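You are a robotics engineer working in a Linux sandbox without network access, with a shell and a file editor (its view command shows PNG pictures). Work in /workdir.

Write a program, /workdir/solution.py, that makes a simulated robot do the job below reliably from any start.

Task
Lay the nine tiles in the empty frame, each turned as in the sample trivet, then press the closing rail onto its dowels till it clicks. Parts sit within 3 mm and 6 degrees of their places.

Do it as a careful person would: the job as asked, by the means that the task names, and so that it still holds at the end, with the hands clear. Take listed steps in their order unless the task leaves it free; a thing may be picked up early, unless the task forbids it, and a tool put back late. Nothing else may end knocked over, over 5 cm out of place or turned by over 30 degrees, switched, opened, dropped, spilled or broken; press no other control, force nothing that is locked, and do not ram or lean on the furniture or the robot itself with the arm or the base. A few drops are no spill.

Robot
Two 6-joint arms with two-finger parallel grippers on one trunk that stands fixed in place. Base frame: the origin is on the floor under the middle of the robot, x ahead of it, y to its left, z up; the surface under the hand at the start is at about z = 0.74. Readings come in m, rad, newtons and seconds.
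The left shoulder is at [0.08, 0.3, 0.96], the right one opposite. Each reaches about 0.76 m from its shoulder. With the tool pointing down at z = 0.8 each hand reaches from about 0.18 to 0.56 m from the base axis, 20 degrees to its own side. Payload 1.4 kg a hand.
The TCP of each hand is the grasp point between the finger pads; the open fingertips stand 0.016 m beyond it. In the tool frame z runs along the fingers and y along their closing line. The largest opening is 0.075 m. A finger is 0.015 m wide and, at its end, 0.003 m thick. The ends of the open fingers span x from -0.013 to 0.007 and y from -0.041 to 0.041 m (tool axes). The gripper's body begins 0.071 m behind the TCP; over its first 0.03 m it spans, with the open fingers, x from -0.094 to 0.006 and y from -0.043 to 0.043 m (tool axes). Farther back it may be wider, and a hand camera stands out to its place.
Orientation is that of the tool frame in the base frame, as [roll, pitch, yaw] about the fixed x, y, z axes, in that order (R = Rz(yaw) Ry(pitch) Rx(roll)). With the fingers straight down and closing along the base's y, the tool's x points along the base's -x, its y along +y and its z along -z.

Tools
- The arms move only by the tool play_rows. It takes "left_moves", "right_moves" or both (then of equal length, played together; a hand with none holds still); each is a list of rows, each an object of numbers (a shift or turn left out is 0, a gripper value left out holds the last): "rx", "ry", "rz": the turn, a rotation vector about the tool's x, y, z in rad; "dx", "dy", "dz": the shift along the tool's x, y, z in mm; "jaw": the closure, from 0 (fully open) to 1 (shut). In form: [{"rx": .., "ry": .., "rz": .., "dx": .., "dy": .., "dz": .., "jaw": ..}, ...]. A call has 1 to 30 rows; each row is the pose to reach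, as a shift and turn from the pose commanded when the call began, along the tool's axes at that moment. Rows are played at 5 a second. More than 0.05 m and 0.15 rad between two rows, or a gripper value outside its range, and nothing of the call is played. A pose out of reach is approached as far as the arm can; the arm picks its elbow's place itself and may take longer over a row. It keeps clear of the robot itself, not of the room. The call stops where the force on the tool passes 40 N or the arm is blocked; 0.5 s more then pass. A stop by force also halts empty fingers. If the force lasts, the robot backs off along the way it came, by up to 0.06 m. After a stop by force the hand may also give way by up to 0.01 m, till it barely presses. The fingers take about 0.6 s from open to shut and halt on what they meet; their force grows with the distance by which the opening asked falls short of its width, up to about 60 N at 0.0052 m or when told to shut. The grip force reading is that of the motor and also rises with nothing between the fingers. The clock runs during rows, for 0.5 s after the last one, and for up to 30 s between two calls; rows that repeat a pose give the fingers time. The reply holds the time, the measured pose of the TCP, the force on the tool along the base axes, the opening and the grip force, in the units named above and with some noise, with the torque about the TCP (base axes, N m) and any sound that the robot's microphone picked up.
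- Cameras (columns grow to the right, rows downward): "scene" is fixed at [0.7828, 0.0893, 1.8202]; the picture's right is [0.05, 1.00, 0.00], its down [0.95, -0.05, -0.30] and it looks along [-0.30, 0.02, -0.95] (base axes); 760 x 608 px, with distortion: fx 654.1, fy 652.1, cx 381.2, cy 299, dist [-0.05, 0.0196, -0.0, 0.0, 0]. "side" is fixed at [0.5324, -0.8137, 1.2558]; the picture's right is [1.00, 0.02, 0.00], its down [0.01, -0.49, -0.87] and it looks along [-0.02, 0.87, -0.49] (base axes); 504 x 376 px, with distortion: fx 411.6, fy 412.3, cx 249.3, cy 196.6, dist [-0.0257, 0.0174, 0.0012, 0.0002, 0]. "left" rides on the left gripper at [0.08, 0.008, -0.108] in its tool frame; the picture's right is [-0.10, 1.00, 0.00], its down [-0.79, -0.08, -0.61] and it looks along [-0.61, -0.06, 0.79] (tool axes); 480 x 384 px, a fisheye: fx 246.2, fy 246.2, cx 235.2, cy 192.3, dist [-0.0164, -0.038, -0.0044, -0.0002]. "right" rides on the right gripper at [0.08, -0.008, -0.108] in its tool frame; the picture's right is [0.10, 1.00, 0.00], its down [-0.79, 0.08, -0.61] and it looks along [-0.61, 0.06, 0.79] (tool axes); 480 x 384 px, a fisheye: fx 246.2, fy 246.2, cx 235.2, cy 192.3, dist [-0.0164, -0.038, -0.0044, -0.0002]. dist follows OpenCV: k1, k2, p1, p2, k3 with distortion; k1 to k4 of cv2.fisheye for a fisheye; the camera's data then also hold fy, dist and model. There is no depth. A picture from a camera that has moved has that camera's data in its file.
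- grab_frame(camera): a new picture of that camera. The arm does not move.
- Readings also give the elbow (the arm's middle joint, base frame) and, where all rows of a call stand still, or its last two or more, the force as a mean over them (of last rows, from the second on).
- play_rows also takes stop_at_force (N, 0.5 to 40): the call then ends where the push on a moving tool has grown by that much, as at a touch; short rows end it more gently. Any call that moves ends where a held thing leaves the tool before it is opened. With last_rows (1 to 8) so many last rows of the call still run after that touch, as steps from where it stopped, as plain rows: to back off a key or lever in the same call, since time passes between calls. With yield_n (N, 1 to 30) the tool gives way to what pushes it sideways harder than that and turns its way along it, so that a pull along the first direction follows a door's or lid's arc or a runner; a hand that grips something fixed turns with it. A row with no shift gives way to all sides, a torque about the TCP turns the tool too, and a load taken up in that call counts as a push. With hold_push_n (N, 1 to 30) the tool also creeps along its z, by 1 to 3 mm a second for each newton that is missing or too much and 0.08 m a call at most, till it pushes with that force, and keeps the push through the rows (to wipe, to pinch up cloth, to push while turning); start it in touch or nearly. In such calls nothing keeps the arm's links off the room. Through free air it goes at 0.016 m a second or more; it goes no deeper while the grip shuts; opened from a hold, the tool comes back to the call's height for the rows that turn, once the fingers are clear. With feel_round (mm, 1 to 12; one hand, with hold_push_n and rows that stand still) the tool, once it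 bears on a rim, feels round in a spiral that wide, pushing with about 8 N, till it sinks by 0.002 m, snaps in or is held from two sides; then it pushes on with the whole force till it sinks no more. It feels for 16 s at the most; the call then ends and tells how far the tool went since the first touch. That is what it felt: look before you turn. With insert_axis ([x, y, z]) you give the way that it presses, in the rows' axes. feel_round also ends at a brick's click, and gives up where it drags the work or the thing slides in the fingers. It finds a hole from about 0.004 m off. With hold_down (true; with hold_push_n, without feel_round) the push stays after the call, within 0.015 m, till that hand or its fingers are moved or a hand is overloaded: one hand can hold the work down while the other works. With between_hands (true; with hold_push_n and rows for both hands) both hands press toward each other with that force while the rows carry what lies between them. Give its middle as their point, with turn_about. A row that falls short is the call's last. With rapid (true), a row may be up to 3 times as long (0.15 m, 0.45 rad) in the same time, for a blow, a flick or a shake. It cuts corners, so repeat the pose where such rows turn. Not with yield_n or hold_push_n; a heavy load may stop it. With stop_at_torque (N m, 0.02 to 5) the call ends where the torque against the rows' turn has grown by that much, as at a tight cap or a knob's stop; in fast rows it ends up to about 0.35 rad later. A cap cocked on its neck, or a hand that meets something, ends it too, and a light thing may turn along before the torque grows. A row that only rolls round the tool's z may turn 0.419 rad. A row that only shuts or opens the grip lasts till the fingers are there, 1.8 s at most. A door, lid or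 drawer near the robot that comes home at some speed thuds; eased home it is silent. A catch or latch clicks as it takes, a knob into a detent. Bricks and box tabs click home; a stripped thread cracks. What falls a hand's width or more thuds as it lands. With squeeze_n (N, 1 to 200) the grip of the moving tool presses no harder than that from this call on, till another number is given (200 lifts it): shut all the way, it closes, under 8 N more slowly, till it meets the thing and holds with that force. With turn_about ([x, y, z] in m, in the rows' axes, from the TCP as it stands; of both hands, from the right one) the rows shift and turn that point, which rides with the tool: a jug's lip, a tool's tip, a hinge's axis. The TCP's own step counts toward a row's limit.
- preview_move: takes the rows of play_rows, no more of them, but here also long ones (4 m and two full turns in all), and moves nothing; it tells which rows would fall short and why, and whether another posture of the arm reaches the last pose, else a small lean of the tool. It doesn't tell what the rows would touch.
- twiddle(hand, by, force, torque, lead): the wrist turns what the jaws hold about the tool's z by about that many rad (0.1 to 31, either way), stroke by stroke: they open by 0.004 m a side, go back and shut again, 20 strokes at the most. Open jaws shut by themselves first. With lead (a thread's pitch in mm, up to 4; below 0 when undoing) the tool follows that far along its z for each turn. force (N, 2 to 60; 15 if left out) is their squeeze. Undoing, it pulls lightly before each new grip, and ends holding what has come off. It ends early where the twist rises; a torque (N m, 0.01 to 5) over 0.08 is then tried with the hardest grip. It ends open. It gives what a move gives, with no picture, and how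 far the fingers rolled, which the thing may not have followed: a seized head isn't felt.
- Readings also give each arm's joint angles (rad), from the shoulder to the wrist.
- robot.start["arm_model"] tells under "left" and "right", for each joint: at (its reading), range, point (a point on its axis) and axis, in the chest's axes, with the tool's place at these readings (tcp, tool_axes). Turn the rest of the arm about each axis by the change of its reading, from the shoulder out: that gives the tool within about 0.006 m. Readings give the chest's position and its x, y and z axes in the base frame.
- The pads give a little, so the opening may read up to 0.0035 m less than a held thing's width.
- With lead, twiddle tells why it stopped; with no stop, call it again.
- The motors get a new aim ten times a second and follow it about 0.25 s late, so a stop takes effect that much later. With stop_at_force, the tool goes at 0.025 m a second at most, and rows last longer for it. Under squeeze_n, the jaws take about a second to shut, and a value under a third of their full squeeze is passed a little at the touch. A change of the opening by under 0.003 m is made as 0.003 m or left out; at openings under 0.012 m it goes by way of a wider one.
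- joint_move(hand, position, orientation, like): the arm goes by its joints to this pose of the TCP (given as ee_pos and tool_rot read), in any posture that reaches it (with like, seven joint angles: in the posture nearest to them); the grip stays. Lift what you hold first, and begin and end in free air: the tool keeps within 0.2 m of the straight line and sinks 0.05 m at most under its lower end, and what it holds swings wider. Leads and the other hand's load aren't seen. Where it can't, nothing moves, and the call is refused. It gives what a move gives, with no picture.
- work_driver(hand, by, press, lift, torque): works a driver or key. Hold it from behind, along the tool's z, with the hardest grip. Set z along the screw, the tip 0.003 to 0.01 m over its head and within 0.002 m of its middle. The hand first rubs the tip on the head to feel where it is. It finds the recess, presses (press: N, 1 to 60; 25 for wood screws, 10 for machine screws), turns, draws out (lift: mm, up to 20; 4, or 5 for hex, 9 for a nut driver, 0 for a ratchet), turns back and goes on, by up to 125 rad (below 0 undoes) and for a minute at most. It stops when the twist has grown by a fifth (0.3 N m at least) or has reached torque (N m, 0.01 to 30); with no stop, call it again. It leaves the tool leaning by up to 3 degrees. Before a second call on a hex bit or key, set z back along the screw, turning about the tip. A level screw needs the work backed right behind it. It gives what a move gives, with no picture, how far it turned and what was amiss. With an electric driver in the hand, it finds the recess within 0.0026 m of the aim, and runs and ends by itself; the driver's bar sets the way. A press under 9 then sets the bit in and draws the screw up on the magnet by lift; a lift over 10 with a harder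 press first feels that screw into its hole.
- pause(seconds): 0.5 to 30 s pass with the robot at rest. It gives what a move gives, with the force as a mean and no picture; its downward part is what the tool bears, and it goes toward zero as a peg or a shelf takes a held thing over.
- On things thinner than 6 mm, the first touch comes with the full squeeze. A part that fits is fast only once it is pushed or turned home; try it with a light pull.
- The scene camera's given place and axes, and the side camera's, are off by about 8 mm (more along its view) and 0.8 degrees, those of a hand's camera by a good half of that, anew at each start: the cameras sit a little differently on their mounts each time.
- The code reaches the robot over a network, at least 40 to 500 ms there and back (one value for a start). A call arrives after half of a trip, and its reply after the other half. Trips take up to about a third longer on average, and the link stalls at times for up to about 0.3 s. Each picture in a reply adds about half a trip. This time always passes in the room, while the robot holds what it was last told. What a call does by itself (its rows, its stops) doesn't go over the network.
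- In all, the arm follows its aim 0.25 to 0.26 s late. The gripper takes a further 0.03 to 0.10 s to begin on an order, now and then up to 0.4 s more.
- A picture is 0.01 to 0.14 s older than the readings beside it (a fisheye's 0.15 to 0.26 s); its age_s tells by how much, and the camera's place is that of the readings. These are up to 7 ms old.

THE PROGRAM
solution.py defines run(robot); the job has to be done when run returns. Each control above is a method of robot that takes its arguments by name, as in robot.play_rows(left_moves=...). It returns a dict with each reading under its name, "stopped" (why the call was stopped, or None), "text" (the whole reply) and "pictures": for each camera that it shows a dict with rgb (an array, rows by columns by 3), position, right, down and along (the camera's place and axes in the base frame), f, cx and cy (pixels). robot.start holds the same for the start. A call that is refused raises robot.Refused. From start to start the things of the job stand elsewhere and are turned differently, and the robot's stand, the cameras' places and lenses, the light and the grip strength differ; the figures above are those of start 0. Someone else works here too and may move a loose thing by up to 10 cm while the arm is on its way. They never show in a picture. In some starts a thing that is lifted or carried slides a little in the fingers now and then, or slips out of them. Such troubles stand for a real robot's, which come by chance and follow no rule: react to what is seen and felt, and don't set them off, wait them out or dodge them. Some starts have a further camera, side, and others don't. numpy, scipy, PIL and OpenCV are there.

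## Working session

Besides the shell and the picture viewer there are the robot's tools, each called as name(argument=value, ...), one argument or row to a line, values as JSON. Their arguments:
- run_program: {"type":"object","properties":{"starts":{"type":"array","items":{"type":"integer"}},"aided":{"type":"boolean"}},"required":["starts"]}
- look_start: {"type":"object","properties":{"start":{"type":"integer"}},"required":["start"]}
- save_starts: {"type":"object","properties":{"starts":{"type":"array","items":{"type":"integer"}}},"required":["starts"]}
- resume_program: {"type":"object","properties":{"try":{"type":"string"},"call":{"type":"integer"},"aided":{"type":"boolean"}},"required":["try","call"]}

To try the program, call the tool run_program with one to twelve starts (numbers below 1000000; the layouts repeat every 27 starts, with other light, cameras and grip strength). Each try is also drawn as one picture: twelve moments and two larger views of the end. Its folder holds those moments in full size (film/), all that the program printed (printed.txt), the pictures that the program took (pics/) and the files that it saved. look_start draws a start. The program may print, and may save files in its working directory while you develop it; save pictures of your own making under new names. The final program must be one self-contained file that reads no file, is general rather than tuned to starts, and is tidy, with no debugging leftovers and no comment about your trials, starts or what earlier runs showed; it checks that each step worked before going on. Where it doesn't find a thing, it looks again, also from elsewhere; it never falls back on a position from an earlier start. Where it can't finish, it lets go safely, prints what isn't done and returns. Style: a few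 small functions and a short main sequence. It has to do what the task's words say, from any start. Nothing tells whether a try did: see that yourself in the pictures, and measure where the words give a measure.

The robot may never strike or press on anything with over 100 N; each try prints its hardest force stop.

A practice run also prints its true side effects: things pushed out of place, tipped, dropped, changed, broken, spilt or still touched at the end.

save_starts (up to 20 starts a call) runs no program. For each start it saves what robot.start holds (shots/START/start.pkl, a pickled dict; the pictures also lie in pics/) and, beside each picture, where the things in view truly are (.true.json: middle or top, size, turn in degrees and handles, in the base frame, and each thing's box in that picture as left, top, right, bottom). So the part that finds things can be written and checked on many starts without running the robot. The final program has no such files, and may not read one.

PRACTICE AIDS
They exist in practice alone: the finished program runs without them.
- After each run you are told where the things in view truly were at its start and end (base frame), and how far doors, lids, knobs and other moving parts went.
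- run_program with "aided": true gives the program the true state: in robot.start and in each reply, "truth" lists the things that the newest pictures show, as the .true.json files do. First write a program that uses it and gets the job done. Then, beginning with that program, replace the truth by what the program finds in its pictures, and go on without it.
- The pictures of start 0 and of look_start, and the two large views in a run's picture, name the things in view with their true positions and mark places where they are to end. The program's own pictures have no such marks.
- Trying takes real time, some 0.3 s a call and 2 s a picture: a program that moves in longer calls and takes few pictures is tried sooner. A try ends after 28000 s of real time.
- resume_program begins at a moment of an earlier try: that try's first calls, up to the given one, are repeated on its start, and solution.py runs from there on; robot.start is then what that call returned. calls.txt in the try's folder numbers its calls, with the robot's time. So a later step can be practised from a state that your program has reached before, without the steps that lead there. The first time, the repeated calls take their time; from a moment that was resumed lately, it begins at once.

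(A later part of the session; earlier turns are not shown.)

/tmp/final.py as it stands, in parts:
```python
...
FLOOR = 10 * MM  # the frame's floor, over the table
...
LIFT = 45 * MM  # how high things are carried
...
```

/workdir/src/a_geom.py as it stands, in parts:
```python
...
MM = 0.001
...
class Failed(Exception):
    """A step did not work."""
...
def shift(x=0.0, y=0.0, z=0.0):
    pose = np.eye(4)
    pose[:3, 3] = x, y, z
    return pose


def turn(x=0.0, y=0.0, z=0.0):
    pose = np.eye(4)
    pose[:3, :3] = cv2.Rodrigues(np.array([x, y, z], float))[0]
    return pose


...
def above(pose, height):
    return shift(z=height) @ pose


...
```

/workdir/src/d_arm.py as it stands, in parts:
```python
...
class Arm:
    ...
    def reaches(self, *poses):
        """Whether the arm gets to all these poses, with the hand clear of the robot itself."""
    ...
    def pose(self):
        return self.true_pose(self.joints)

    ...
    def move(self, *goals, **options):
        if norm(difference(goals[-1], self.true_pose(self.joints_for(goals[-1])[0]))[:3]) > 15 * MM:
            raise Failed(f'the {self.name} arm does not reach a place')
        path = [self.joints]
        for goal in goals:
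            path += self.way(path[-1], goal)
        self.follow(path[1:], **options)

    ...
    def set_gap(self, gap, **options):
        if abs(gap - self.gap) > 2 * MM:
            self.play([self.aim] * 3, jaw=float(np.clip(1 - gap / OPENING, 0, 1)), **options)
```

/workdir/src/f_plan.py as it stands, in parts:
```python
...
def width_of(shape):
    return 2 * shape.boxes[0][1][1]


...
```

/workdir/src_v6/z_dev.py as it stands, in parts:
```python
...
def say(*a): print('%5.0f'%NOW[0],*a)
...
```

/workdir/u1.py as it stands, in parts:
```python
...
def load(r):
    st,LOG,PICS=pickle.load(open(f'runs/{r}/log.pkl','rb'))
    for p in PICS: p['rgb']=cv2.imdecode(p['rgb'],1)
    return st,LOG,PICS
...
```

```bash
cd /workdir; for f in $(grep -l "held thing left" runs/*/printed.txt); do echo "== $f"; grep -E "STEP|held vs|grip \(|TEXT.*held thing|Trying.*held" $f | grep -B3 -A2 "TEXT.*held thing" | grep -v Trying | cut -c1-130; done 2>/dev/null | head -120
```

```text
== runs/015_start1/printed.txt
   45 STEP set_rail right rail (538.5 -558.6 750.0 y-42.4 t0.0) lean 10 -> None (-85.0 0.0 10.0 y90.0 t0.0)
   70    TEXT 31 ['stopped in row 6 (right hand): the held thing left the tool; the commanded pose is now the measured one']
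   78 STEP set_rail right rail (515.1 -494.9 750.0 y-44.7 t0.0) lean 0 -> None (-85.0 0.0 10.0 y-90.0 t0.0)
  104    grip (-11.8 -0.2 -5.7 y-118.8 t179.8) gap 16.2 F 26.2
== runs/015_start2/printed.txt
  164    held vs goal [ 3.  -2.5 13.4 -1.4 -3.5  2. ]
  174    grip (3.5 4.5 -11.7 y126.2 t158.2) gap 16.3 F 31.4
  174    held vs goal [ 4.6 -3.  14.4 -2.  -5.5  1.5]
  182    TEXT 110 ['stopped in row 3 (right hand): the held thing left the tool; the commanded pose is now the measured one']
  192 STEP set_rail right rail (249.3 -209.1 750.0 y-46.0 t0.0) lean 0 -> None (-85.0 0.0 10.0 y90.0 t0.0)
== runs/016_start6/printed.txt
 1591    grip (-50.9 0.1 -3.0 y9.0 t178.2) gap 16.2 F 26.1
 1634 STEP push_home right blue tile (425.0 -1.0 761.0 y91.5 t0.0) lean 30 -> (-1, 1) 
 1674 STEP put_down left rail (220.2 -3.2 750.0 y0.3 t0.0) lean 0 -> None (260.0 0.0 750.0 y-89.9 t0.0)
 1697    TEXT 954 ['stopped in row 6 (left hand): the held thing left the tool; the commanded pose is now the measured one']
 1722 STEP push_home right blue tile (424.6 -0.6 761.0 y91.1 t0.0) lean 30 -> (-1, 1) 
== runs/017_start35/printed.txt
  283 STEP put_down left yellow tile (365.6 166.0 751.0 y107.4 t0.0) lean 20 -> None (300.0 0.0 751.0 y0.1 t0.0)
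  305    grip (0.3 13.1 -7.2 y-90.6 t160.0) gap 49.3 F 25.7
  323 STEP lay_tile right yellow tile (304.4 8.8 751.0 y0.4 t0.0) lean 20 -> (1, 0) (23.0 0.0 11.0 y-90.0 t0.0)
  345    TEXT 175 ['stopped in row 6 (right hand): the held thing left the tool; the commanded pose is now the measured one']
  376 STEP lay_tile right yellow tile (303.2 2.2 751.0 y0.2 t0.0) lean 30 -> (1, 0) (23.0 0.0 11.0 y-90.0 t0.0)
== runs/017_start42/printed.txt
  127    held vs goal [-0.3 -0.4  1.   0.7 -0.3  0.3]
  130 STEP spread_row left frame (475.7 65.4 750.0 y0.5 t0.0) lean 30 -> (1, 0) 
  160 STEP lay_tile left yellow tile (572.4 225.9 751.0 y-93.9 t0.0) lean 20 -> (1, 0) (23.0 0.0 11.0 y-90.0 t0.0)
  181    TEXT 98 ['stopped in row 6 (left hand): the held thing left the tool; the commanded pose is now the measured one']
  210 STEP lay_tile left yellow tile (565.8 226.3 751.0 y-91.6 t0.0) lean 30 -> (1, 0) (23.0 0.0 11.0 y-90.0 t0.0)
== runs/017_start43/printed.txt
   78    held vs goal [-0.3  0.4  1.5  0.4 -0.8  0.5]
   89 STEP lay_tile left blue tile (327.8 204.4 751.0 y-73.9 t0.0) lean 38 -> (1, 1) (46.0 42.5 11.0 y0.0 t0.0)
  108    grip (-14.2 0.5 -4.3 y-0.8 t141.9) gap 49.0 F 28.5
  113    TEXT 56 ['stopped in row 12 (left hand): the held thing left the tool; the commanded pose is now the measured one']
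  141 STEP lay_tile left blue tile (358.5 155.5 751.0 y-65.7 t0.0) lean 38 -> (1, 1) (46.0 42.5 11.0 y0.0 t0.0)
== runs/020_start54/printed.txt
  188 STEP put_down right yellow tile (408.7 -270.6 751.0 y96.8 t0.0) lean 20 -> None (320.0 0.0 751.0 y-179.9 t0.0)
  208    grip (-0.3 13.0 -6.9 y-90.9 t160.5) gap 49.3 F 26.0
  225 STEP lay_tile left yellow tile (322.7 -7.2 751.0 y179.4 t0.0) lean 20 -> (1, 0) (23.0 0.0 11.0 y-90.0 t0.0)
  246    TEXT 127 ['stopped in row 6 (left hand): the held thing left the tool; the commanded pose is now the measured one']
  276 STEP lay_tile left yellow tile (322.4 -2.2 751.0 y177.3 t0.0) lean 10 -> (1, 0) (23.0 0.0 11.0 y-90.0 t0.0)
== runs/023_start101/printed.txt
  466    held vs goal [-2.9  1.  -0.4  0.4  0.1 -0.3]
  470 STEP push_home left green tile (444.6 58.8 761.0 y-0.8 t0.0) lean 30 -> (0, 0) 
  499 STEP lay_tile right blue tile (430.6 -142.3 751.0 y135.9 t0.0) lean 20 -> (-1, -1) (-54.3 -42.5 11.0 y180.0 t0.0)
  521    TEXT 349 ['stopped in row 6 (right hand): the held thing left the tool; the commanded pose is now the measured one']
  552 STEP lay_tile right blue tile (419.9 -132.5 751.0 y135.8 t0.0) lean 20 -> (-1, -1) (-54.3 -42.5 11.0 y180.0 t0.0)
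--
  587 STEP push_home left blue tile (425.4 15.7 761.0 y179.5 t0.0) lean 30 -> (-1, -1) 
  621 STEP lay_tile left blue tile (551.9 408.5 751.0 y-159.2 t0.0) lean 20 -> (-1, 1) (-54.3 42.5 11.0 y90.0 t0.0)
  651    grip (0.8 12.5 -6.0 y-86.4 t160.0) gap 49.3 F 29.0
  655    TEXT 424 ['stopped in row 13 (left hand): the held thing left the tool; the commanded pose is now the measured one']
  686 STEP lay_tile left blue tile (505.9 272.8 751.0 y162.6 t0.0) lean 20 -> (-1, 1) (-54.3 42.5 11.0 y90.0 t0.0)
== runs/023_start91/printed.txt
  545 STEP put_down left green tile (428.3 214.3 751.0 y-3.8 t0.0) lean 20 -> None (320.0 -180.0 751.0 y-89.9 t0.0)
  570    grip (-12.2 0.2 -5.8 y0.9 t160.0) gap 49.2 F 27.1
  591 STEP lay_tile right green tile (321.3 -181.3 751.0 y-89.8 t0.0) lean 20 -> (0, 0) (-27.2 0.0 11.0 y180.0 t0.0)
  616    TEXT 284 ['stopped in row 6 (right hand): the held thing left the tool; the commanded pose is now the measured one']
  647 STEP lay_tile right green tile (321.1 -181.6 751.0 y-89.7 t0.0) lean 10 -> (0, 0) (-27.2 0.0 11.0 y0.0 t0.0)
--
  952    held vs goal [-0.3  0.1 -0.2  0.3  0.3  0.2]
  957 STEP push_home right yellow tile (413.0 -144.2 761.0 y89.4 t0.0) lean 30 -> (-1, 0) 
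 1011 STEP set_rail right rail (412.5 -285.8 751.0 y-14.8 t0.0) lean 0 -> None (-85.0 0.0 11.0 y-90.0 t0.0)
 1031    TEXT 478 ['stopped in row 6 (right hand): the held thing left the tool; the commanded pose is now the measured one']
 1060 STEP set_rail right rail (419.0 -275.8 751.0 y-10.0 t0.0) lean 0 -> None (-85.0 0.0 11.0 y-90.0 t0.0)
```

```bash
cd /workdir; cat > x4.py <<'E'

# ===== practice only: lets go of things over the frame to exercise the recovery
LIMIT[0]=2500
RNG=[None];COUNT=[0];PLAN=[None]
def _drop(table,step,x,y):
    arm=step.arm
    goal=above(table.frame.pose@shift(x-step.goal[0,3],y-step.goal[1,3])@step.goal@step.grip,LIFT-FLOOR)@turn(z=RNG[0].uniform(-.25,.25))
    if not arm.reaches(goal): return
    arm.move(goal)
    say('INJECT drop at %.0f %.0f'%(x/MM,y/MM))
    arm.set_gap(width_of(step.thing.shape)+12*MM);arm.set_gap(0)
    raise Failed('injected drop')
_li=lower_into
def lower_into(table,step,*a):
    if RNG[0] is None:
        RNG[0]=np.random.default_rng(int(abs(table.frame.pose[0,3])*1e6));PLAN[0]=set(RNG[0].choice(10,3,replace=False).tolist())
    COUNT[0]+=1
    if COUNT[0]-1 in PLAN[0]:
        k=RNG[0].uniform(0,1);side=np.sign(step.arm.base[1])
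        x,y=(RNG[0].uniform(-110,50)*MM,side*RNG[0].uniform(-20,115)*MM)
        _drop(table,step,x,y)
    _li(table,step,*a)
_rt=rest_on_tiles;RC=[0]
def rest_on_tiles(table,step):
    RC[0]+=1
    if RC[0]==1:
        _drop(table,step,RNG[0].uniform(-120,-40)*MM,np.sign(step.arm.base[1])*RNG[0].uniform(0,110)*MM)
    _rt(table,step)
_ns=next_step
def next_step(robot,table,arms):
    s=_ns(robot,table,arms)
    if TRUTH[0] and table.mishaps!=getattr(table,'_m',0):
        table._m=table.mishaps
        say('TRUTH',[(t['name'][:1],t.get('middle'),t.get('turn')) if isinstance(t,dict) else t for t in TRUTH[0]][:12] if 0 else str(TRUTH[0])[:0])
    return s
E
python3 - <<'E'
import pickle
st,LOG,P=pickle.load(open('/workdir/runs/022_start17/log.pkl','rb'))
print([l for l in LOG if l[0]=='truth'][0][2][:2])
E
```

```text
[{'name': 'green tile', 'centre': [0.402, 0.199, 0.745], 'size': [0.05, 0.05, 0.011], 'yaw': 126.0, 'tilt': 0, 'foot_top_z': [0.74, 0.751]}, {'name': 'yellow tile', 'centre': [0.432, -0.189, 0.745], 'size': [0.05, 0.05, 0.011], 'yaw': -21.0, 'tilt': 0, 'foot_top_z': [0.74, 0.751]}]
```

```bash
cd /workdir; python3 - <<'E'
s=open('x4.py').read()
i=s.index("        say('TRUTH'")
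s=s[:i]+"""        f=[t for t in TRUTH[0] if 'frame' in t['name']]
        if f: say('TRUTH',[(t['name'][:1],*np.round(1e3*(np.array(t['centre'])-f[0]['centre'])).astype(int).tolist(),t['yaw'],t['tilt']) for t in TRUTH[0] if 'centre' in t and np.abs(np.array(t['centre'])-f[0]['centre']).max()<.16])
    return s
"""
open('x4.py','w').write(s)
E
python3 - <<'E'
import pickle
st,LOG,P=pickle.load(open('/workdir/runs/022_start17/log.pkl','rb'))
print([l for l in LOG if l[0]=='truth'][0][2][-3:])
E
./build.sh solution.py src/z_dev.py x4.py; python3 -c "exec(open('/workdir/solution.py').read())"
```

```text
[{'name': 'yellow tile', 'centre': [0.587, 0.289, 0.745], 'size': [0.05, 0.05, 0.011], 'yaw': 142.0, 'tilt': 0, 'foot_top_z': [0.74, 0.751]}, {'name': 'blue tile', 'centre': [0.449, 0.319, 0.745], 'size': [0.05, 0.05, 0.011], 'yaw': 63.0, 'tilt': 0, 'foot_top_z': [0.74, 0.751]}, {'name': 'closing rail', 'centre': [0.665, -0.303, 0.745], 'size': [0.187, 0.017, 0.011], 'yaw': -128.0, 'tilt': 0, 'foot_top_z': [0.74, 0.751]}]
```

```bash
cd /workdir; python3 - <<'E'
s=open('x4.py').read()
i=s.index("        f=[t for t")
s=s[:i]+"""        c=table.frame.pose[:3,3]
        say('TRUTH',[(t['name'][:1],*np.round(1e3*(np.array(t['centre'])-c)).astype(int).tolist(),t.get('yaw'),t.get('tilt')) for t in TRUTH[0] if 'centre' in t and np.abs(np.array(t['centre'])-c).max()<.16])
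    return s
"""
open('x4.py','w').write(s)
E
./build.sh solution.py src/z_dev.py x4.py; python3 -c "exec(open('/workdir/solution.py').read())"
```

```text
(no output)
```

run_program(
  starts=[84,87,94,103,105,107,54,55,56,61,68,72],
  aided=true,
)

```text
start 84: the program ran to its end; ended at 2395 s after 1497 calls; force stops 0; side effects: none; picture: runs/024_start84/film.png
truly, at the start (base frame, m): green tile middle [0.348, 0.351, 0.745], turned -50.0 degrees; yellow tile middle [0.315, -0.195, 0.745], turned 127.0 degrees; blue tile middle [0.43, 0.101, 0.745], turned -22.0 degrees; yellow tile middle [0.446, -0.413, 0.745], turned 113.0 degrees; blue tile middle [0.667, -0.27, 0.745], turned -74.0 degrees; yellow tile middle [0.262, -0.054, 0.745], turned 92.0 degrees; blue tile middle [0.446, 0.304, 0.745], turned -157.0 degrees; yellow tile middle [0.31, 0.064, 0.745], turned -68.0 degrees; blue tile middle [0.519, 0.146, 0.745], turned 52.0 degrees; closing rail middle [0.466, -0.209, 0.745], turned 156.0 degrees; empty trivet frame middle [0.48, -0.05, 0.75], turned -90.0 degrees
truly, at the end (base frame, m): 
1 -0.4]
 2357     p383 yellow tile ag 0.90 [-1.3 0.2 -1.0 | -0.4 0.0 0.4]
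 2357     p383 blue tile ag 0.95 [-0.2 1.2 1.2 | 0.7 0.4 -0.3]
 2357     p383 yellow tile ag 0.94 [-0.1 1.2 -0.4 | 0.0 -0.5 -0.2]
 2357    tile (0.7 -51.6 11.0 y179.6 t0.0) (-49.4 51.3 11.0 y90.0 t0.0) (-50.1 0.8 11.0 y89.5 t0.0) tips [-129.3    1.3   54.3]
 2364 MAP frame (485.5 -53.6 750.0 y-0.2 t0.0) missing [0, 0, 0, 0] call 1479
 2364 STEP lay_tile right blue tile (321.5 -1.0 751.0 y-179.9 t0.0) lean 10 -> (-1, -1) (-54.3 -42.5 11.0 y180.0 t0.0)
 2370     p384 blue tile ag 0.98 [1.8 -0.9 0.4 | -0.6 -0.5 0.3]
 2372     p385 blue tile ag 0.92 [-0.2 -0.2 0.7 | 0.0 0.1 -0.0]
 2380    TEXT 1488 ['stopped in row 6 (right hand): the held thing left the tool; the commanded pose is now the measured one']
Trying again: the right arm stopped: stopped in row 6 (right hand): the held thing left the tool; the commanded pose is now the measured one.
Not done: the rail is not seen to be home; 8 of the 9 tiles are laid.

start 87: the program ran to its end; ended at 1461 s after 766 calls; force stops 0; side effects: none; picture: runs/024_start87/film.png
truly, at the start (base frame, m): green tile middle [0.435, 0.292, 0.745], turned -1.0 degrees; yellow tile middle [0.466, -0.404, 0.745], turned 6.0 degrees; blue tile middle [0.471, 0.165, 0.745], turned -167.0 degrees; yellow tile middle [0.295, -0.179, 0.745], turned 145.0 degrees; blue tile middle [0.633, -0.352, 0.745], turned -35.0 degrees; yellow tile middle [0.312, 0.042, 0.745], turned -54.0 degrees; blue tile middle [0.461, 0.094, 0.745], turned -177.0 degrees; yellow tile middle [0.269, 0.252, 0.745], turned 19.0 degrees; blue tile middle [0.631, 0.186, 0.745], turned -67.0 degrees; closing rail middle [0.471, -0.276, 0.745], turned -158.0 degrees; empty trivet frame middle [0.48, -0.05, 0.75], turned -90.0 degrees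; sample trivet middle [0.764, -0.05, 0.868], turned -90.0 degrees
truly, at the end (base frame, m): green tile middle [0.481, -0.05, 0.756], turned 0.0 degrees; yellow tile middle [0.481, -0.101, 0.756], turned 180.0 degrees; blue tile middle [0.431, -0.101, 0.756], turned 180.0 degrees; yellow tile middle [0.481, 0.001, 0.756], turned 0.0 degrees; blue tile middle [0.532, 0.001, 0.756], turned 0.0 degrees; yellow tile middle [0.531, -0.051, 0.756], turned -90.0 degrees; blue tile middle [0.531, -0.102, 0.756], turned -90.0 degrees; yellow tile middle [0.431, -0.049, 0.756], turned 90.0 degrees; blue tile middle [0.431, 0.001, 0.756], turned 90.0 degrees; closing rail middle [0.395, -0.05, 0.757], turned -90.0 degrees
2 5.5] [5.7 5.5]
 1426    gap asked 47.0 got 47.2 F 0.1
 1428 STATE at call 751
 1428    SEAT [0. 0. 2. 0. 0. 2.] [2. 2.]
 1428 MAP frame (464.2 -51.8 750.0 y-1.0 t0.0) missing [0, 0, 0, 0] call 751
 1428 STEP press_rail right frame (464.2 -51.8 750.0 y-1.0 t0.0) lean 0 -> None 
 1436     p217 frame ag 0.91 [4.1 -4.8 -0.3 | -0.2 -0.1 -0.3]
 1436     p217 rail ag 0.88 [-0.7 -0.1 -0.6 | -0.8 -0.5 0.1]
 1436    SEAT [-0.7  0.   2.2 -0.7 -0.2  0.6] [1.  2.3]
 1436    SEAT [-0.  -0.6  1.2 -0.   0.4  1.8] [1.8 1.3]
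 1436    SEAT [-0.  -0.6  1.2 -0.   0.4  1.8] [1.8 1.3]
 1436    rail (-84.9 -0.0 12.5 y89.7 t0.2) off 1.8
 1447    TEXT 758 ['heard: snap']
 1449     p218 frame ag 0.87 [-0.7 -0.9 1.0 | -0.1 0.0 -0.0]
 1449     p218 rail ag 0.48 [-0.0 -0.2 -1.4 | 1.0 -0.3 0.1]
 1449    SEAT [-0.1 -0.7  0.2 -0.1  0.  -0.1] [0.2 0.7]
 1449    SEAT [-0.  -0.5  0.3  0.  -0.1  0. ] [0.1 0.5]
 1449    SEAT [-0.  -0.5  0.3  0.  -0.1  0. ] [0.1 0.5]
 1449    rail (-84.7 -0.0 11.1 y89.9 t0.1) off 0.5

start 94: the program ran to its end; ended at 1144 s after 631 calls; force stops 0; side effects: none; picture: runs/024_start94/film.png
truly, at the start (base frame, m): green tile middle [0.523, 0.106, 0.745], turned 33.0 degrees; yellow tile middle [0.548, -0.222, 0.745], turned 162.0 degrees; blue tile middle [0.646, 0.215, 0.745], turned 150.0 degrees; yellow tile middle [0.325, -0.204, 0.745], turned 39.0 degrees; blue tile middle [0.604, -0.332, 0.745], turned -21.0 degrees; yellow tile middle [0.391, 0.113, 0.745], turned -15.0 degrees; blue tile middle [0.336, -0.104, 0.745], turned -170.0 degrees; yellow tile middle [0.417, 0.264, 0.745], turned -95.0 degrees; blue tile middle [0.549, 0.349, 0.745], turned 77.0 degrees; closing rail middle [0.308, -0.361, 0.745], turned 49.0 degrees; empty trivet frame middle [0.48, -0.05, 0.75], turned -90.0 degrees
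truly, at the end (base frame, m): green tile middle [0.482, -0.05, 0.756], turned 90.0 degrees; yellow tile middle [0.481, -0.101, 0.756], turned 180.0 degrees; blue tile middle [0.431, -0.101, 0.756], turned 180.0 degrees; yellow tile middle [0.482, 0.001, 0.756], turned 0.0 degrees; blue tile middle [0.532, 0.001, 0.756], turned 0.0 degrees; yellow tile middle [0.532, -0.05, 0.756], turned -90.0 degrees; blue tile middle [0.531, -0.101, 0.756], turned -90.0 degrees; yellow tile middle [0.432, -0.051, 0.756], turned 90.0 degrees; blue tile middle [0.431, 0.001, 0.756], turned 90.0 degrees; closing rail middle [0.396, -0.05, 0.757], turned -90.0 degrees
5. ] [5.1 7.4]
 1113    gap asked 47.0 got 46.9 F 0.0
 1115 STATE at call 618
 1115    SEAT [-0.  0.  2. -0.  0.  2.] [2. 2.]
 1115 MAP frame (467.7 -42.0 750.0 y-0.3 t0.0) missing [0, 0, 0, 0] call 618
 1115 STEP press_rail right frame (467.7 -42.0 750.0 y-0.3 t0.0) lean 0 -> None 
 1123     p192 frame ag 0.92 [1.5 -1.5 -0.5 | 0.3 0.2 -0.1]
 1123     p192 rail ag 0.71 [-0.2 -0.1 -0.7 | 0.9 0.0 0.1]
 1123    SEAT [-0.2  0.1  1.3 -0.2 -0.2  1.4] [1.4 1.4]
 1123    SEAT [-0.   0.   1.  -0.  -0.   1.5] [1.5 1. ]
 1123    SEAT [-0.   0.   1.  -0.  -0.   1.5] [1.5 1. ]
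 1123    rail (-85.0 -0.0 12.2 y90.0 t0.2) off 1.5
 1131    TEXT 623 ['heard: snap']
 1133     p193 frame ag 0.92 [-0.1 -0.9 0.8 | -0.3 0.1 0.0]
 1133     p193 rail ag 0.51 [-0.0 -0.2 -1.2 | 0.5 -0.2 -0.0]
 1133    SEAT [-0.1 -0.2 -0.  -0.1 -0.2  0. ] [0.2 0.2]
 1133    SEAT [-0.  -0.1  0.  -0.   0.   0.2] [0.2 0.1]
 1133    SEAT [-0.  -0.1  0.  -0.   0.   0.2] [0.2 0.1]
 1133    rail (-85.0 -0.0 11.1 y90.0 t0.1) off 0.2

start 103: the program ran to its end; ended at 1743 s after 826 calls; force stops 0; side effects: none; picture: runs/024_start103/film.png
truly, at the start (base frame, m): green tile middle [0.491, 0.279, 0.745], turned 157.0 degrees; yellow tile middle [0.478, -0.15, 0.745], turned 100.0 degrees; blue tile middle [0.494, 0.394, 0.745], turned -129.0 degrees; yellow tile middle [0.649, -0.139, 0.745], turned -135.0 degrees; blue tile middle [0.632, -0.267, 0.745], turned 39.0 degrees; yellow tile middle [0.259, 0.271, 0.745], turned 174.0 degrees; blue tile middle [0.596, 0.235, 0.745], turned 12.0 degrees; yellow tile middle [0.3, 0.137, 0.745], turned 171.0 degrees; blue tile middle [0.396, 0.427, 0.745], turned -47.0 degrees; closing rail middle [0.301, -0.261, 0.745], turned 52.0 degrees; empty trivet frame middle [0.48, 0.05, 0.75], turned -90.0 degrees
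truly, at the end (base frame, m): green tile middle [0.482, 0.049, 0.756], turned 89.0 degrees; yellow tile middle [0.483, 0.101, 0.756], turned 0.0 degrees; blue tile middle [0.532, -0.002, 0.756], turned -90.0 degrees; yellow tile middle [0.482, -0.002, 0.756], turned 180.0 degrees; blue tile middle [0.432, 0.101, 0.756], turned 90.0 degrees; yellow tile middle [0.431, 0.05, 0.756], turned 89.0 degrees; blue tile middle [0.533, 0.1, 0.756], turned 0.0 degrees; yellow tile middle [0.532, 0.05, 0.756], turned -90.0 degrees; blue tile middle [0.431, -0.001, 0.756], turned 180.0 degrees; closing rail middle [0.396, 0.05, 0.757], turned 90.0 degrees
4.3 0.7 1.  5. ] [5.2 4.4]
 1711    gap asked 47.0 got 46.9 F 0.1
 1713 STATE at call 813
 1713    SEAT [0. 0. 2. 0. 0. 2.] [2. 2.]
 1713 MAP frame (488.0 67.2 750.0 y-0.7 t0.0) missing [0, 0, 0, 0] call 813
 1713 STEP press_rail left frame (488.0 67.2 750.0 y-0.7 t0.0) lean 0 -> None 
 1721     p257 frame ag 0.90 [2.7 2.7 -0.5 | 0.2 0.3 0.1]
 1721     p257 rail ag 0.84 [-1.0 0.4 -0.3 | -1.5 -1.0 0.4]
 1721    SEAT [-1.   1.1  3.2 -1.  -0.2  0.2] [1.  3.5]
 1721    SEAT [-0.   0.   1.3 -0.   0.2  1.4] [1.4 1.3]
 1721    SEAT [-0.   0.   1.3 -0.   0.2  1.4] [1.4 1.3]
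 1721    rail (-85.1 -0.0 12.3 y89.9 t0.0) off 1.4
 1729    TEXT 818 ['heard: snap']
 1732     p258 frame ag 0.86 [-0.4 0.8 0.9 | 0.0 0.0 -0.0]
 1732     p258 rail ag 0.48 [-0.6 -0.2 -1.2 | 0.6 -0.6 0.2]
 1732    SEAT [-0.6  0.1  0.9 -0.6 -0.3 -0.7] [1.  1.1]
 1732    SEAT [-0.  -0.1  0.1 -0.   0.   0.3] [0.3 0.1]
 1732    SEAT [-0.  -0.1  0.1 -0.   0.   0.3] [0.3 0.1]
 1732    rail (-84.9 -0.0 11.2 y89.9 t0.1) off 0.3

start 105: the program ran to its end; ended at 1315 s after 736 calls; force stops 0; side effects: none; picture: runs/024_start105/film.png
truly, at the start (base frame, m): green tile middle [0.517, 0.118, 0.745], turned -66.0 degrees; yellow tile middle [0.399, -0.314, 0.745], turned 166.0 degrees; blue tile middle [0.449, 0.273, 0.745], turned -43.0 degrees; yellow tile middle [0.66, -0.241, 0.745], turned -1.0 degrees; blue tile middle [0.611, -0.334, 0.745], turned 107.0 degrees; yellow tile middle [0.646, 0.175, 0.745], turned 108.0 degrees; blue tile middle [0.332, 0.13, 0.745], turned 1.0 degrees; yellow tile middle [0.548, 0.235, 0.745], turned -141.0 degrees; blue tile middle [0.436, 0.14, 0.745], turned -14.0 degrees; closing rail middle [0.498, -0.209, 0.745], turned -23.0 degrees; empty trivet frame middle [0.48, -0.05, 0.75], turned -90.0 degrees
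truly, at the end (base frame, m): green tile middle [0.482, -0.049, 0.756], turned 0.0 degrees; yellow tile middle [0.482, -0.101, 0.756], turned 180.0 degrees; blue tile middle [0.431, -0.101, 0.756], turned 180.0 degrees; yellow tile middle [0.482, 0.001, 0.756], turned 0.0 degrees; blue tile middle [0.431, 0.002, 0.756], turned 90.0 degrees; yellow tile middle [0.431, -0.049, 0.756], turned 90.0 degrees; blue tile middle [0.532, -0.101, 0.756], turned -90.0 degrees; yellow tile middle [0.532, -0.05, 0.756], turned -90.0 degrees; blue tile middle [0.532, 0.001, 0.756], turned 0.0 degrees; closing rail middle [0.396, -0.05, 0.757], turned 90.0 degrees
2  0.8  7.9 -0.2  0.7  5.4] [5.4 8. ]
 1281    gap asked 47.0 got 47.0 F 0.1
 1283 STATE at call 722
 1283    SEAT [0. 0. 2. 0. 0. 2.] [2. 2.]
 1283 MAP frame (470.4 -43.3 750.0 y0.2 t0.0) missing [0, 0, 0, 0] call 722
 1283 STEP press_rail right frame (470.4 -43.3 750.0 y0.2 t0.0) lean 0 -> None 
 1291     p195 frame ag 0.93 [2.7 -4.5 -2.4 | 0.4 0.4 -0.3]
 1291     p195 rail ag 0.73 [-0.3 0.1 -0.4 | 0.4 -0.5 0.2]
 1291    SEAT [-0.3  0.4  2.4 -0.3 -0.3  0.8] [0.9 2.5]
 1291    SEAT [0.  0.1 1.7 0.  0.  1.3] [1.3 1.7]
 1291    SEAT [0.  0.1 1.7 0.  0.  1.3] [1.3 1.7]
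 1291    rail (-85.1 0.0 12.5 y90.0 t0.1) off 1.7
 1301    TEXT 728 ['heard: snap']
 1303     p196 frame ag 0.87 [-1.0 2.4 3.3 | -0.0 -0.3 0.3]
 1303     p196 rail ag 0.48 [-0.1 -0.4 -1.3 | -0.2 0.0 0.0]
 1303    SEAT [-0.1 -0.3  0.4 -0.1 -0.4  0.1] [0.5 0.5]
 1303    SEAT [ 0.  -0.3  0.3  0.  -0.4  0.4] [0.5 0.4]
 1303    SEAT [ 0.  -0.3  0.3  0.  -0.4  0.4] [0.5 0.4]
 1303    rail (-84.7 0.0 11.3 y90.0 t0.0) off 0.5

start 107: the program ran to its end; ended at 2769 s after 1037 calls; force stops 0; side effects: none; picture: runs/024_start107/film.png
truly, at the start (base frame, m): green tile middle [0.32, 0.078, 0.745], turned 177.0 degrees; yellow tile middle [0.554, -0.459, 0.745], turned 141.0 degrees; blue tile middle [0.517, -0.285, 0.745], turned 113.0 degrees; yellow tile middle [0.607, -0.303, 0.745], turned 15.0 degrees; blue tile middle [0.393, -0.461, 0.745], turned 150.0 degrees; yellow tile middle [0.498, 0.287, 0.745], turned 26.0 degrees; blue tile middle [0.485, 0.068, 0.745], turned 154.0 degrees; yellow tile middle [0.406, 0.276, 0.745], turned -79.0 degrees; blue tile middle [0.652, 0.075, 0.745], turned 175.0 degrees; closing rail middle [0.302, -0.317, 0.745], turned -105.0 degrees; empty trivet frame middle [0.48, -0.1, 0.75], turned -90.0 degrees
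truly, at the end (base frame, m): green tile middle [0.481, -0.101, 0.756], turned 90.0 degrees; yellow tile middle [0.482, -0.152, 0.756], turned -180.0 degrees; blue tile middle [0.432, -0.152, 0.756], turned -180.0 degrees; yellow tile middle [0.482, -0.049, 0.756], turned 0.0 degrees; blue tile middle [0.532, -0.151, 0.756], turned -90.0 degrees; yellow tile middle [0.43, -0.101, 0.756], turned 91.0 degrees; blue tile middle [0.532, -0.049, 0.756], turned 0.0 degrees; yellow tile middle [0.532, -0.099, 0.756], turned -90.0 degrees; blue tile middle [0.431, -0.049, 0.756], turned 90.0 degrees; closing rail middle [0.433, -0.105, 0.767], turned -86.0 degrees
ag 0.88 [-0.2 -0.3 0.3 | -0.7 0.3 0.2]
 2753     p341 yellow tile ag 0.89 [-1.8 -0.5 1.3 | 0.3 1.1 0.4]
 2753    tile (1.2 -51.3 11.0 y-179.9 t0.0) (1.0 -1.3 11.0 y-90.0 t0.0) (1.6 51.6 11.0 y-0.0 t0.0) tips [-129.9   -0.8   60.5]
 2753     p341 blue tile ag 0.51 [0.2 1.3 -1.9 | 1.6 1.8 -0.7]
 2753     p341 yellow tile ag 0.00 NOT FOUND
 2753     p341 yellow tile ag 0.00 NOT FOUND
 2753     p341 rail ag 0.21 NOT FOUND
 2753     p341 rail ag 0.00 NOT FOUND
 2766 MAP frame (490.7 -97.8 750.0 y0.5 t0.0) missing [1, 0, 0, 0] call 1033
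 2766 TRUTH [('g', -10, -3, 6, 90.0, 0), ('y', -9, -54, 6, -180.0, 0), ('b', -59, -54, 6, -180.0, 0), ('y', -9, 49, 6, 0.0, 0), ('b', 41, -53, 6, -90.0, 0), ('y', -61, -3, 6, 91.0, 0), ('b', 41, 49, 6, 0.0, 0), ('y', 41, -1, 6, -90.0, 0), ('b', -60, 49, 6, 90.0, 0), ('c', -58, -7, 17, -86.0, 0), ('e', -11, -2, 0, -90.0, 0)]
Trying again: nothing that is needed is in sight and in reach.
Not done: the rail is not seen to be home; 6 of the 9 tiles are laid.

start 54: the program ran to its end; ended at 1319 s after 704 calls; force stops 0; side effects: none; picture: runs/024_start54/film.png
truly, at the start (base frame, m): green tile middle [0.595, 0.2, 0.745], turned 62.0 degrees; yellow tile middle [0.4, -0.259, 0.745], turned 96.0 degrees; blue tile middle [0.496, 0.371, 0.745], turned 152.0 degrees; yellow tile middle [0.555, -0.345, 0.745], turned 155.0 degrees; blue tile middle [0.532, -0.124, 0.745], turned -177.0 degrees; yellow tile middle [0.701, 0.374, 0.745], turned 39.0 degrees; blue tile middle [0.467, 0.477, 0.745], turned 137.0 degrees; yellow tile middle [0.244, 0.308, 0.745], turned -162.0 degrees; blue tile middle [0.502, 0.237, 0.745], turned -29.0 degrees; closing rail middle [0.356, -0.124, 0.745], turned 150.0 degrees; empty trivet frame middle [0.48, 0.05, 0.75], turned -90.0 degrees
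truly, at the end (base frame, m): green tile middle [0.482, 0.052, 0.756], turned 180.0 degrees; yellow tile middle [0.532, 0.052, 0.756], turned -91.0 degrees; blue tile middle [0.431, 0.001, 0.756], turned 180.0 degrees; yellow tile middle [0.482, 0.0, 0.756], turned 180.0 degrees; blue tile middle [0.532, 0.0, 0.756], turned -90.0 degrees; yellow tile middle [0.483, 0.103, 0.756], turned 0.0 degrees; blue tile middle [0.432, 0.103, 0.756], turned 90.0 degrees; yellow tile middle [0.431, 0.052, 0.756], turned 90.0 degrees; blue tile middle [0.533, 0.102, 0.756], turned 0.0 degrees; closing rail middle [0.396, 0.052, 0.757], turned -90.0 degrees
 7.7 -0.3  0.9  5.9] [5.9 7.7]
 1280    gap asked 47.0 got 47.0 F 0.0
 1281 STATE at call 689
 1281    SEAT [ 0. -0.  2.  0. -0.  2.] [2. 2.]
 1281 MAP frame (484.1 42.4 750.0 y0.7 t0.0) missing [0, 0, 0, 0] call 689
 1281 STEP press_rail left frame (484.1 42.4 750.0 y0.7 t0.0) lean 0 -> None 
 1297     p189 frame ag 0.93 [0.4 0.9 -0.0 | -0.0 0.1 -0.2]
 1297     p189 rail ag 0.69 [0.5 0.3 -0.5 | -2.2 0.3 -0.1]
 1297    SEAT [0.5 0.1 1.1 0.5 0.5 2. ] [2.1 1.2]
 1297    SEAT [ 0.   0.2  1.8  0.  -0.2  1.2] [1.2 1.8]
 1297    SEAT [ 0.   0.2  1.8  0.  -0.2  1.2] [1.2 1.8]
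 1297    rail (-85.0 0.0 12.5 y90.1 t0.2) off 1.8
 1305    TEXT 696 ['heard: snap']
 1308     p190 frame ag 0.89 [-1.1 -0.2 1.2 | 0.1 0.1 0.1]
 1308     p190 rail ag 0.59 [-1.1 1.5 2.8 | -1.2 1.1 -0.6]
 1308    SEAT [-1.1  0.8  3.  -1.1  2.3  5.6] [6.1 3.3]
 1308    SEAT [ 0.  -0.2  0.8  0.  -0.1  0. ] [0.1 0.8]
 1308    SEAT [ 0.  -0.2  0.8  0.  -0.1  0. ] [0.1 0.8]
 1308    rail (-84.8 0.0 11.4 y90.0 t0.3) off 0.8

start 55: the program ran to its end; ended at 1502 s after 719 calls; force stops 1, the hardest at 40 N; side effects: none; picture: runs/024_start55/film.png
truly, at the start (base frame, m): green tile middle [0.244, -0.068, 0.745], turned 156.0 degrees; yellow tile middle [0.632, -0.288, 0.745], turned 169.0 degrees; blue tile middle [0.47, 0.06, 0.745], turned -169.0 degrees; yellow tile middle [0.52, -0.419, 0.745], turned -115.0 degrees; blue tile middle [0.507, -0.311, 0.745], turned -123.0 degrees; yellow tile middle [0.633, -0.029, 0.745], turned -53.0 degrees; blue tile middle [0.622, 0.108, 0.745], turned 108.0 degrees; yellow tile middle [0.54, 0.188, 0.745], turned -130.0 degrees; blue tile middle [0.384, 0.242, 0.745], turned -179.0 degrees; closing rail middle [0.523, -0.544, 0.745], turned 139.0 degrees; empty trivet frame middle [0.48, -0.15, 0.75], turned -90.0 degrees
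truly, at the end (base frame, m): green tile middle [0.482, -0.15, 0.756], turned -90.0 degrees; yellow tile middle [0.482, -0.099, 0.756], turned 0.0 degrees; blue tile middle [0.532, -0.099, 0.756], turned 0.0 degrees; yellow tile middle [0.532, -0.149, 0.756], turned -90.0 degrees; blue tile middle [0.532, -0.201, 0.756], turned -90.0 degrees; yellow tile middle [0.432, -0.149, 0.756], turned 90.0 degrees; blue tile middle [0.432, -0.099, 0.756], turned 90.0 degrees; yellow tile middle [0.482, -0.201, 0.756], turned 180.0 degrees; blue tile middle [0.431, -0.201, 0.756], turned -180.0 degrees; closing rail middle [0.396, -0.151, 0.757], turned -90.0 degrees; empty trivet frame middle [0.481, -0.15, 0.75], turned -90.0 degrees
.3 7.3] [7.3 5.1]
 1467    gap asked 47.0 got 47.2 F 0.0
 1469 STATE at call 705
 1469    SEAT [ 0. -0.  2.  0. -0.  2.] [2. 2.]
 1469 MAP frame (467.4 -135.8 750.0 y0.3 t0.0) missing [0, 0, 0, 0] call 705
 1469 STEP press_rail right frame (467.4 -135.8 750.0 y0.3 t0.0) lean 0 -> None 
 1478     p201 frame ag 0.92 [2.1 2.2 0.3 | -0.4 0.4 -0.0]
 1478     p201 rail ag 0.81 [1.2 0.3 -0.4 | -0.7 1.2 -0.2]
 1478    SEAT [ 1.2 -0.1 -0.1  1.2  0.6  3.3] [3.6 1.2]
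 1478    SEAT [ 0.   0.6  1.7  0.  -0.4  1.3] [1.3 1.8]
 1478    SEAT [ 0.   0.6  1.7  0.  -0.4  1.3] [1.3 1.8]
 1478    rail (-85.1 0.0 12.5 y90.3 t0.1) off 1.8
 1489    TEXT 712 ['heard: snap']
 1492     p202 frame ag 0.89 [-0.7 0.3 1.2 | -0.0 -0.0 0.0]
 1492     p202 rail ag 0.49 [0.1 -0.2 -1.4 | -0.2 0.4 -0.2]
 1492    SEAT [ 0.1  0.1 -0.4  0.1 -0.3  0.4] [0.6 0.4]
 1492    SEAT [-0.   0.2 -0.1 -0.  -0.4  0.3] [0.5 0.3]
 1492    SEAT [-0.   0.2 -0.1 -0.  -0.4  0.3] [0.5 0.3]
 1492    rail (-84.9 -0.0 11.1 y90.2 t0.2) off 0.5

start 56: the program ran to its end; ended at 1667 s after 841 calls; force stops 0; side effects: none; picture: runs/024_start56/film.png
truly, at the start (base frame, m): green tile middle [0.644, 0.103, 0.745], turned -78.0 degrees; yellow tile middle [0.568, -0.455, 0.745], turned -162.0 degrees; blue tile middle [0.423, 0.252, 0.745], turned 108.0 degrees; yellow tile middle [0.509, -0.211, 0.745], turned 170.0 degrees; blue tile middle [0.495, -0.35, 0.745], turned -109.0 degrees; yellow tile middle [0.425, 0.377, 0.745], turned 157.0 degrees; blue tile middle [0.252, 0.069, 0.745], turned -157.0 degrees; yellow tile middle [0.381, 0.135, 0.745], turned -58.0 degrees; blue tile middle [0.515, 0.295, 0.745], turned -61.0 degrees; closing rail middle [0.256, -0.209, 0.745], turned 134.0 degrees; empty trivet frame middle [0.48, -0.05, 0.75], turned -90.0 degrees
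truly, at the end (base frame, m): green tile middle [0.482, -0.049, 0.756], turned -179.0 degrees; yellow tile middle [0.532, -0.048, 0.756], turned -89.0 degrees; blue tile middle [0.426, -0.099, 0.756], turned -179.0 degrees; yellow tile middle [0.482, 0.003, 0.756], turned 0.0 degrees; blue tile middle [0.532, 0.003, 0.756], turned 0.0 degrees; yellow tile middle [0.432, -0.049, 0.756], turned 91.0 degrees; blue tile middle [0.432, 0.003, 0.756], turned 91.0 degrees; yellow tile middle [0.482, -0.099, 0.756], turned -179.0 degrees; blue tile middle [0.533, -0.098, 0.756], turned -89.0 degrees; closing rail middle [0.383, -0.133, 0.748], turned -83.0 degrees
y90.1 t0.0) tips [-131.7    5.4   57. ]
 1619     p211 rail ag 0.43 [0.0 -3.6 7.2 | -0.2 0.9 -0.5]
 1619    SEAT [-84.6  27.   -1.5 -83.3   6.1  -4.2] [83.6 88.8]
 1625 MAP frame (481.4 -70.1 750.0 y0.2 t0.0) missing [0, 0, 0, 0] call 817
 1625 STEP put_down right rail (380.1 -154.3 758.2 y-82.7 t0.9) lean 30 -> None (260.0 0.0 751.0 y-89.9 t0.0)
 1625 TRUTH [('g', 0, 21, 6, -180.0, 0), ('y', 50, 21, 6, -90.0, 0), ('b', -56, -29, 6, -180.0, 0), ('y', 0, 73, 6, 0.0, 0), ('b', 50, 72, 6, 0.0, 0), ('y', -51, 21, 6, 90.0, 0), ('b', -50, 73, 6, 90.0, 0), ('y', 0, -29, 6, -180.0, 0), ('b', 50, -29, 6, -90.0, 0), ('c', -100, -62, -2, -83.0, 90), ('e', 0, 22, 0, -90.0, 0)]
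 1634     p212 rail ag 0.62 NOT FOUND
 1634     p213 rail ag 0.40 [-3.3 -1.6 -5.5 | 0.6 -0.0 -0.2]
 1637     p214 rail ag 0.52 [-7.4 -0.8 -5.1 | -0.5 2.2 -0.5]
 1639    gap asked 41.0 got 40.8 F 0.1
Trying again: the fingers did not close on the rail.
Not done: the rail is not seen to be home; 9 of the 9 tiles are laid.

start 61: the program ran to its end; ended at 1535 s after 822 calls; force stops 2, the hardest at 40 N; side effects: none; picture: runs/024_start61/film.png
truly, at the start (base frame, m): green tile middle [0.419, 0.018, 0.745], turned 94.0 degrees; yellow tile middle [0.6, -0.357, 0.745], turned 142.0 degrees; blue tile middle [0.368, 0.212, 0.745], turned -65.0 degrees; yellow tile middle [0.491, -0.535, 0.745], turned 36.0 degrees; blue tile middle [0.317, -0.165, 0.745], turned 68.0 degrees; yellow tile middle [0.374, 0.102, 0.745], turned -176.0 degrees; blue tile middle [0.581, -0.005, 0.745], turned 4.0 degrees; yellow tile middle [0.629, -0.086, 0.745], turned -7.0 degrees; blue tile middle [0.611, 0.14, 0.745], turned -175.0 degrees; closing rail middle [0.38, -0.297, 0.745], turned -18.0 degrees; empty trivet frame middle [0.48, -0.15, 0.75], turned -90.0 degrees
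truly, at the end (base frame, m): green tile middle [0.482, -0.151, 0.756], turned 90.0 degrees; yellow tile middle [0.532, -0.149, 0.756], turned -90.0 degrees; blue tile middle [0.532, -0.201, 0.756], turned -90.0 degrees; yellow tile middle [0.431, -0.15, 0.756], turned 90.0 degrees; blue tile middle [0.532, -0.099, 0.756], turned 0.0 degrees; yellow tile middle [0.482, -0.201, 0.756], turned 180.0 degrees; blue tile middle [0.432, -0.099, 0.756], turned 90.0 degrees; yellow tile middle [0.482, -0.099, 0.756], turned 0.0 degrees; blue tile middle [0.431, -0.201, 0.756], turned 180.0 degrees; closing rail middle [0.396, -0.15, 0.757], turned -90.0 degrees; empty trivet frame middle [0.481, -0.15, 0.75], turned -90.0 degrees
 0.3 8. ] [8. 8.]
 1506    gap asked 47.0 got 47.0 F 0.0
 1507 STATE at call 810
 1507    SEAT [-0.  0.  2. -0.  0.  2.] [2. 2.]
 1507 MAP frame (460.3 -169.4 750.0 y0.5 t0.0) missing [0, 0, 0, 0] call 810
 1507 STEP press_rail right frame (460.3 -169.4 750.0 y0.5 t0.0) lean 0 -> None 
 1515     p222 frame ag 0.91 [1.5 -2.6 -0.2 | 0.7 0.5 -0.1]
 1515     p222 rail ag 0.83 [0.7 0.1 -0.4 | -0.3 0.5 -0.2]
 1515    SEAT [ 0.7 -0.1  0.9  0.7  0.4  2.3] [2.4 1.2]
 1515    SEAT [ 0.   0.3  1.9  0.  -0.2  1.2] [1.2 1.9]
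 1515    SEAT [ 0.   0.3  1.9  0.  -0.2  1.2] [1.2 1.9]
 1515    rail (-85.1 0.0 12.5 y90.2 t0.2) off 1.9
 1524    TEXT 815 ['heard: snap']
 1526     p223 frame ag 0.85 [-1.6 0.7 0.9 | -0.2 -0.0 0.2]
 1526     p223 rail ag 0.52 [-0.7 -0.7 -1.6 | 0.5 -0.4 0.1]
 1526    SEAT [-0.7 -0.2  0.9 -0.7 -1.  -1.1] [1.6 1.2]
 1526    SEAT [ 0.  -0.4  0.1  0.  -0.4  0.1] [0.4 0.5]
 1526    SEAT [ 0.  -0.4  0.1  0.  -0.4  0.1] [0.4 0.5]
 1526    rail (-84.6 0.0 11.1 y90.0 t0.0) off 0.5

start 68: the program ran to its end; ended at 1722 s after 717 calls; force stops 1, the hardest at 40 N; side effects: none; picture: runs/024_start68/film.png
truly, at the start (base frame, m): green tile middle [0.385, -0.006, 0.745], turned -72.0 degrees; yellow tile middle [0.529, -0.245, 0.745], turned -77.0 degrees; blue tile middle [0.369, 0.081, 0.745], turned 155.0 degrees; yellow tile middle [0.639, -0.375, 0.745], turned -78.0 degrees; blue tile middle [0.719, -0.259, 0.745], turned 100.0 degrees; yellow tile middle [0.532, 0.269, 0.745], turned 61.0 degrees; blue tile middle [0.554, 0.112, 0.745], turned -175.0 degrees; yellow tile middle [0.68, -0.016, 0.745], turned 49.0 degrees; blue tile middle [0.274, 0.231, 0.745], turned -13.0 degrees; closing rail middle [0.4, -0.388, 0.745], turned 104.0 degrees; empty trivet frame middle [0.53, -0.1, 0.75], turned -90.0 degrees
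truly, at the end (base frame, m): green tile middle [0.532, -0.101, 0.756], turned -89.0 degrees; yellow tile middle [0.582, -0.101, 0.756], turned -90.0 degrees; blue tile middle [0.582, -0.05, 0.756], turned 0.0 degrees; yellow tile middle [0.532, -0.152, 0.756], turned 180.0 degrees; blue tile middle [0.481, -0.151, 0.756], turned 180.0 degrees; yellow tile middle [0.532, -0.049, 0.756], turned 0.0 degrees; blue tile middle [0.481, -0.049, 0.756], turned 90.0 degrees; yellow tile middle [0.48, -0.101, 0.756], turned 90.0 degrees; blue tile middle [0.582, -0.152, 0.756], turned -90.0 degrees; closing rail middle [0.446, -0.1, 0.757], turned 90.0 degrees
 5.3] [5.3 7.3]
 1684    gap asked 47.0 got 47.1 F 0.0
 1686 STATE at call 704
 1686    SEAT [-0.  0.  2. -0.  0.  2.] [2. 2.]
 1686 MAP frame (534.9 -104.0 750.0 y-0.6 t0.0) missing [0, 0, 0, 0] call 704
 1686 STEP press_rail right frame (534.9 -104.0 750.0 y-0.6 t0.0) lean 0 -> None 
 1695     p202 frame ag 0.91 [2.6 -1.4 0.6 | 0.5 -0.6 -0.2]
 1695     p202 rail ag 0.83 [0.1 0.3 -0.5 | -1.5 0.5 -0.3]
 1695    SEAT [ 0.1 -0.1  0.8  0.1  0.8  2.3] [2.4 0.8]
 1695    SEAT [-0.  -0.2  0.9 -0.   0.3  1.9] [1.9 1. ]
 1695    SEAT [-0.  -0.2  0.9 -0.   0.3  1.9] [1.9 1. ]
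 1695    rail (-85.1 -0.0 12.4 y89.8 t0.3) off 1.9
 1704    TEXT 709 ['heard: snap']
 1708     p203 frame ag 0.87 [-0.4 -0.1 0.8 | 0.2 0.1 0.3]
 1708     p203 rail ag 0.48 [0.4 -0.3 -1.3 | 0.4 0.1 -0.3]
 1708    SEAT [ 0.4 -0.9 -0.5  0.4  0.4  0.6] [0.9 1.1]
 1708    SEAT [-0.  -0.5  0.3  0.  -0.   0.1] [0.1 0.6]
 1708    SEAT [-0.  -0.5  0.3  0.  -0.   0.1] [0.1 0.6]
 1708    rail (-84.7 -0.0 11.2 y89.8 t0.1) off 0.6

start 72: the program ran to its end; ended at 1786 s after 811 calls; force stops 0; side effects: none; picture: runs/024_start72/film.png
truly, at the start (base frame, m): green tile middle [0.323, 0.393, 0.745], turned -48.0 degrees; yellow tile middle [0.613, -0.143, 0.745], turned -21.0 degrees; blue tile middle [0.463, 0.219, 0.745], turned 152.0 degrees; yellow tile middle [0.5, -0.292, 0.745], turned 155.0 degrees; blue tile middle [0.327, -0.105, 0.745], turned -162.0 degrees; yellow tile middle [0.66, 0.218, 0.745], turned -53.0 degrees; blue tile middle [0.634, 0.316, 0.745], turned 80.0 degrees; yellow tile middle [0.296, 0.269, 0.745], turned -127.0 degrees; blue tile middle [0.521, 0.306, 0.745], turned 139.0 degrees; closing rail middle [0.427, -0.204, 0.745], turned -88.0 degrees; empty trivet frame middle [0.48, 0.05, 0.75], turned -90.0 degrees
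truly, at the end (base frame, m): green tile middle [0.481, 0.051, 0.756], turned -1.0 degrees; yellow tile middle [0.532, 0.05, 0.756], turned -90.0 degrees; blue tile middle [0.532, 0.101, 0.756], turned 0.0 degrees; yellow tile middle [0.482, -0.001, 0.756], turned -180.0 degrees; blue tile middle [0.532, -0.001, 0.756], turned -90.0 degrees; yellow tile middle [0.482, 0.102, 0.756], turned 0.0 degrees; blue tile middle [0.432, 0.102, 0.756], turned 90.0 degrees; yellow tile middle [0.493, 0.154, 0.758], turned 180.0 degrees; blue tile middle [0.431, -0.001, 0.756], turned 180.0 degrees; closing rail middle [0.427, -0.204, 0.745], turned -88.0 degrees
, 11, -16, 0, -90.0, 0)]
Trying again: nothing that is needed is in sight and in reach.
 1670 STATE at call 775
 1679     p275 frame ag 0.94 [0.6 0.2 1.0 | -0.1 -0.1 0.0]
 1679     p275 green tile ag 0.95 [-5.0 0.0 3.9 | -0.1 1.1 0.2]
 1679     p275 blue tile ag 0.88 [-0.4 2.1 2.1 | 0.8 0.3 -0.2]
 1679     p275 blue tile ag 0.97 [0.8 -0.2 0.8 | -0.3 -0.6 0.3]
 1679    tile (0.8 0.5 11.0 y-1.0 t0.0) (-48.6 51.4 11.0 y89.7 t0.0) (-49.1 -51.6 11.0 y180.0 t0.0) tips [-130.    -0.6   60.3]
 1782 MAP frame (469.4 65.9 750.0 y-0.2 t0.0) missing [0, 1, 0, 0] call 807
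 1782 TRUTH [('g', 12, -15, 6, -1.0, 0), ('y', 63, -16, 6, -90.0, 0), ('b', 63, 35, 6, 0.0, 0), ('y', 13, -67, 6, -180.0, 0), ('b', 63, -67, 6, -90.0, 0), ('y', 13, 36, 6, 0.0, 0), ('b', -37, 36, 6, 90.0, 0), ('y', 24, 88, 8, 180.0, 32), ('b', -38, -67, 6, 180.0, 0), ('e', 12, -16, 0, -90.0, 0)]
Trying again: nothing that is needed is in sight and in reach.
Not done: the rail is not seen to be home; 8 of the 9 tiles are laid.
```

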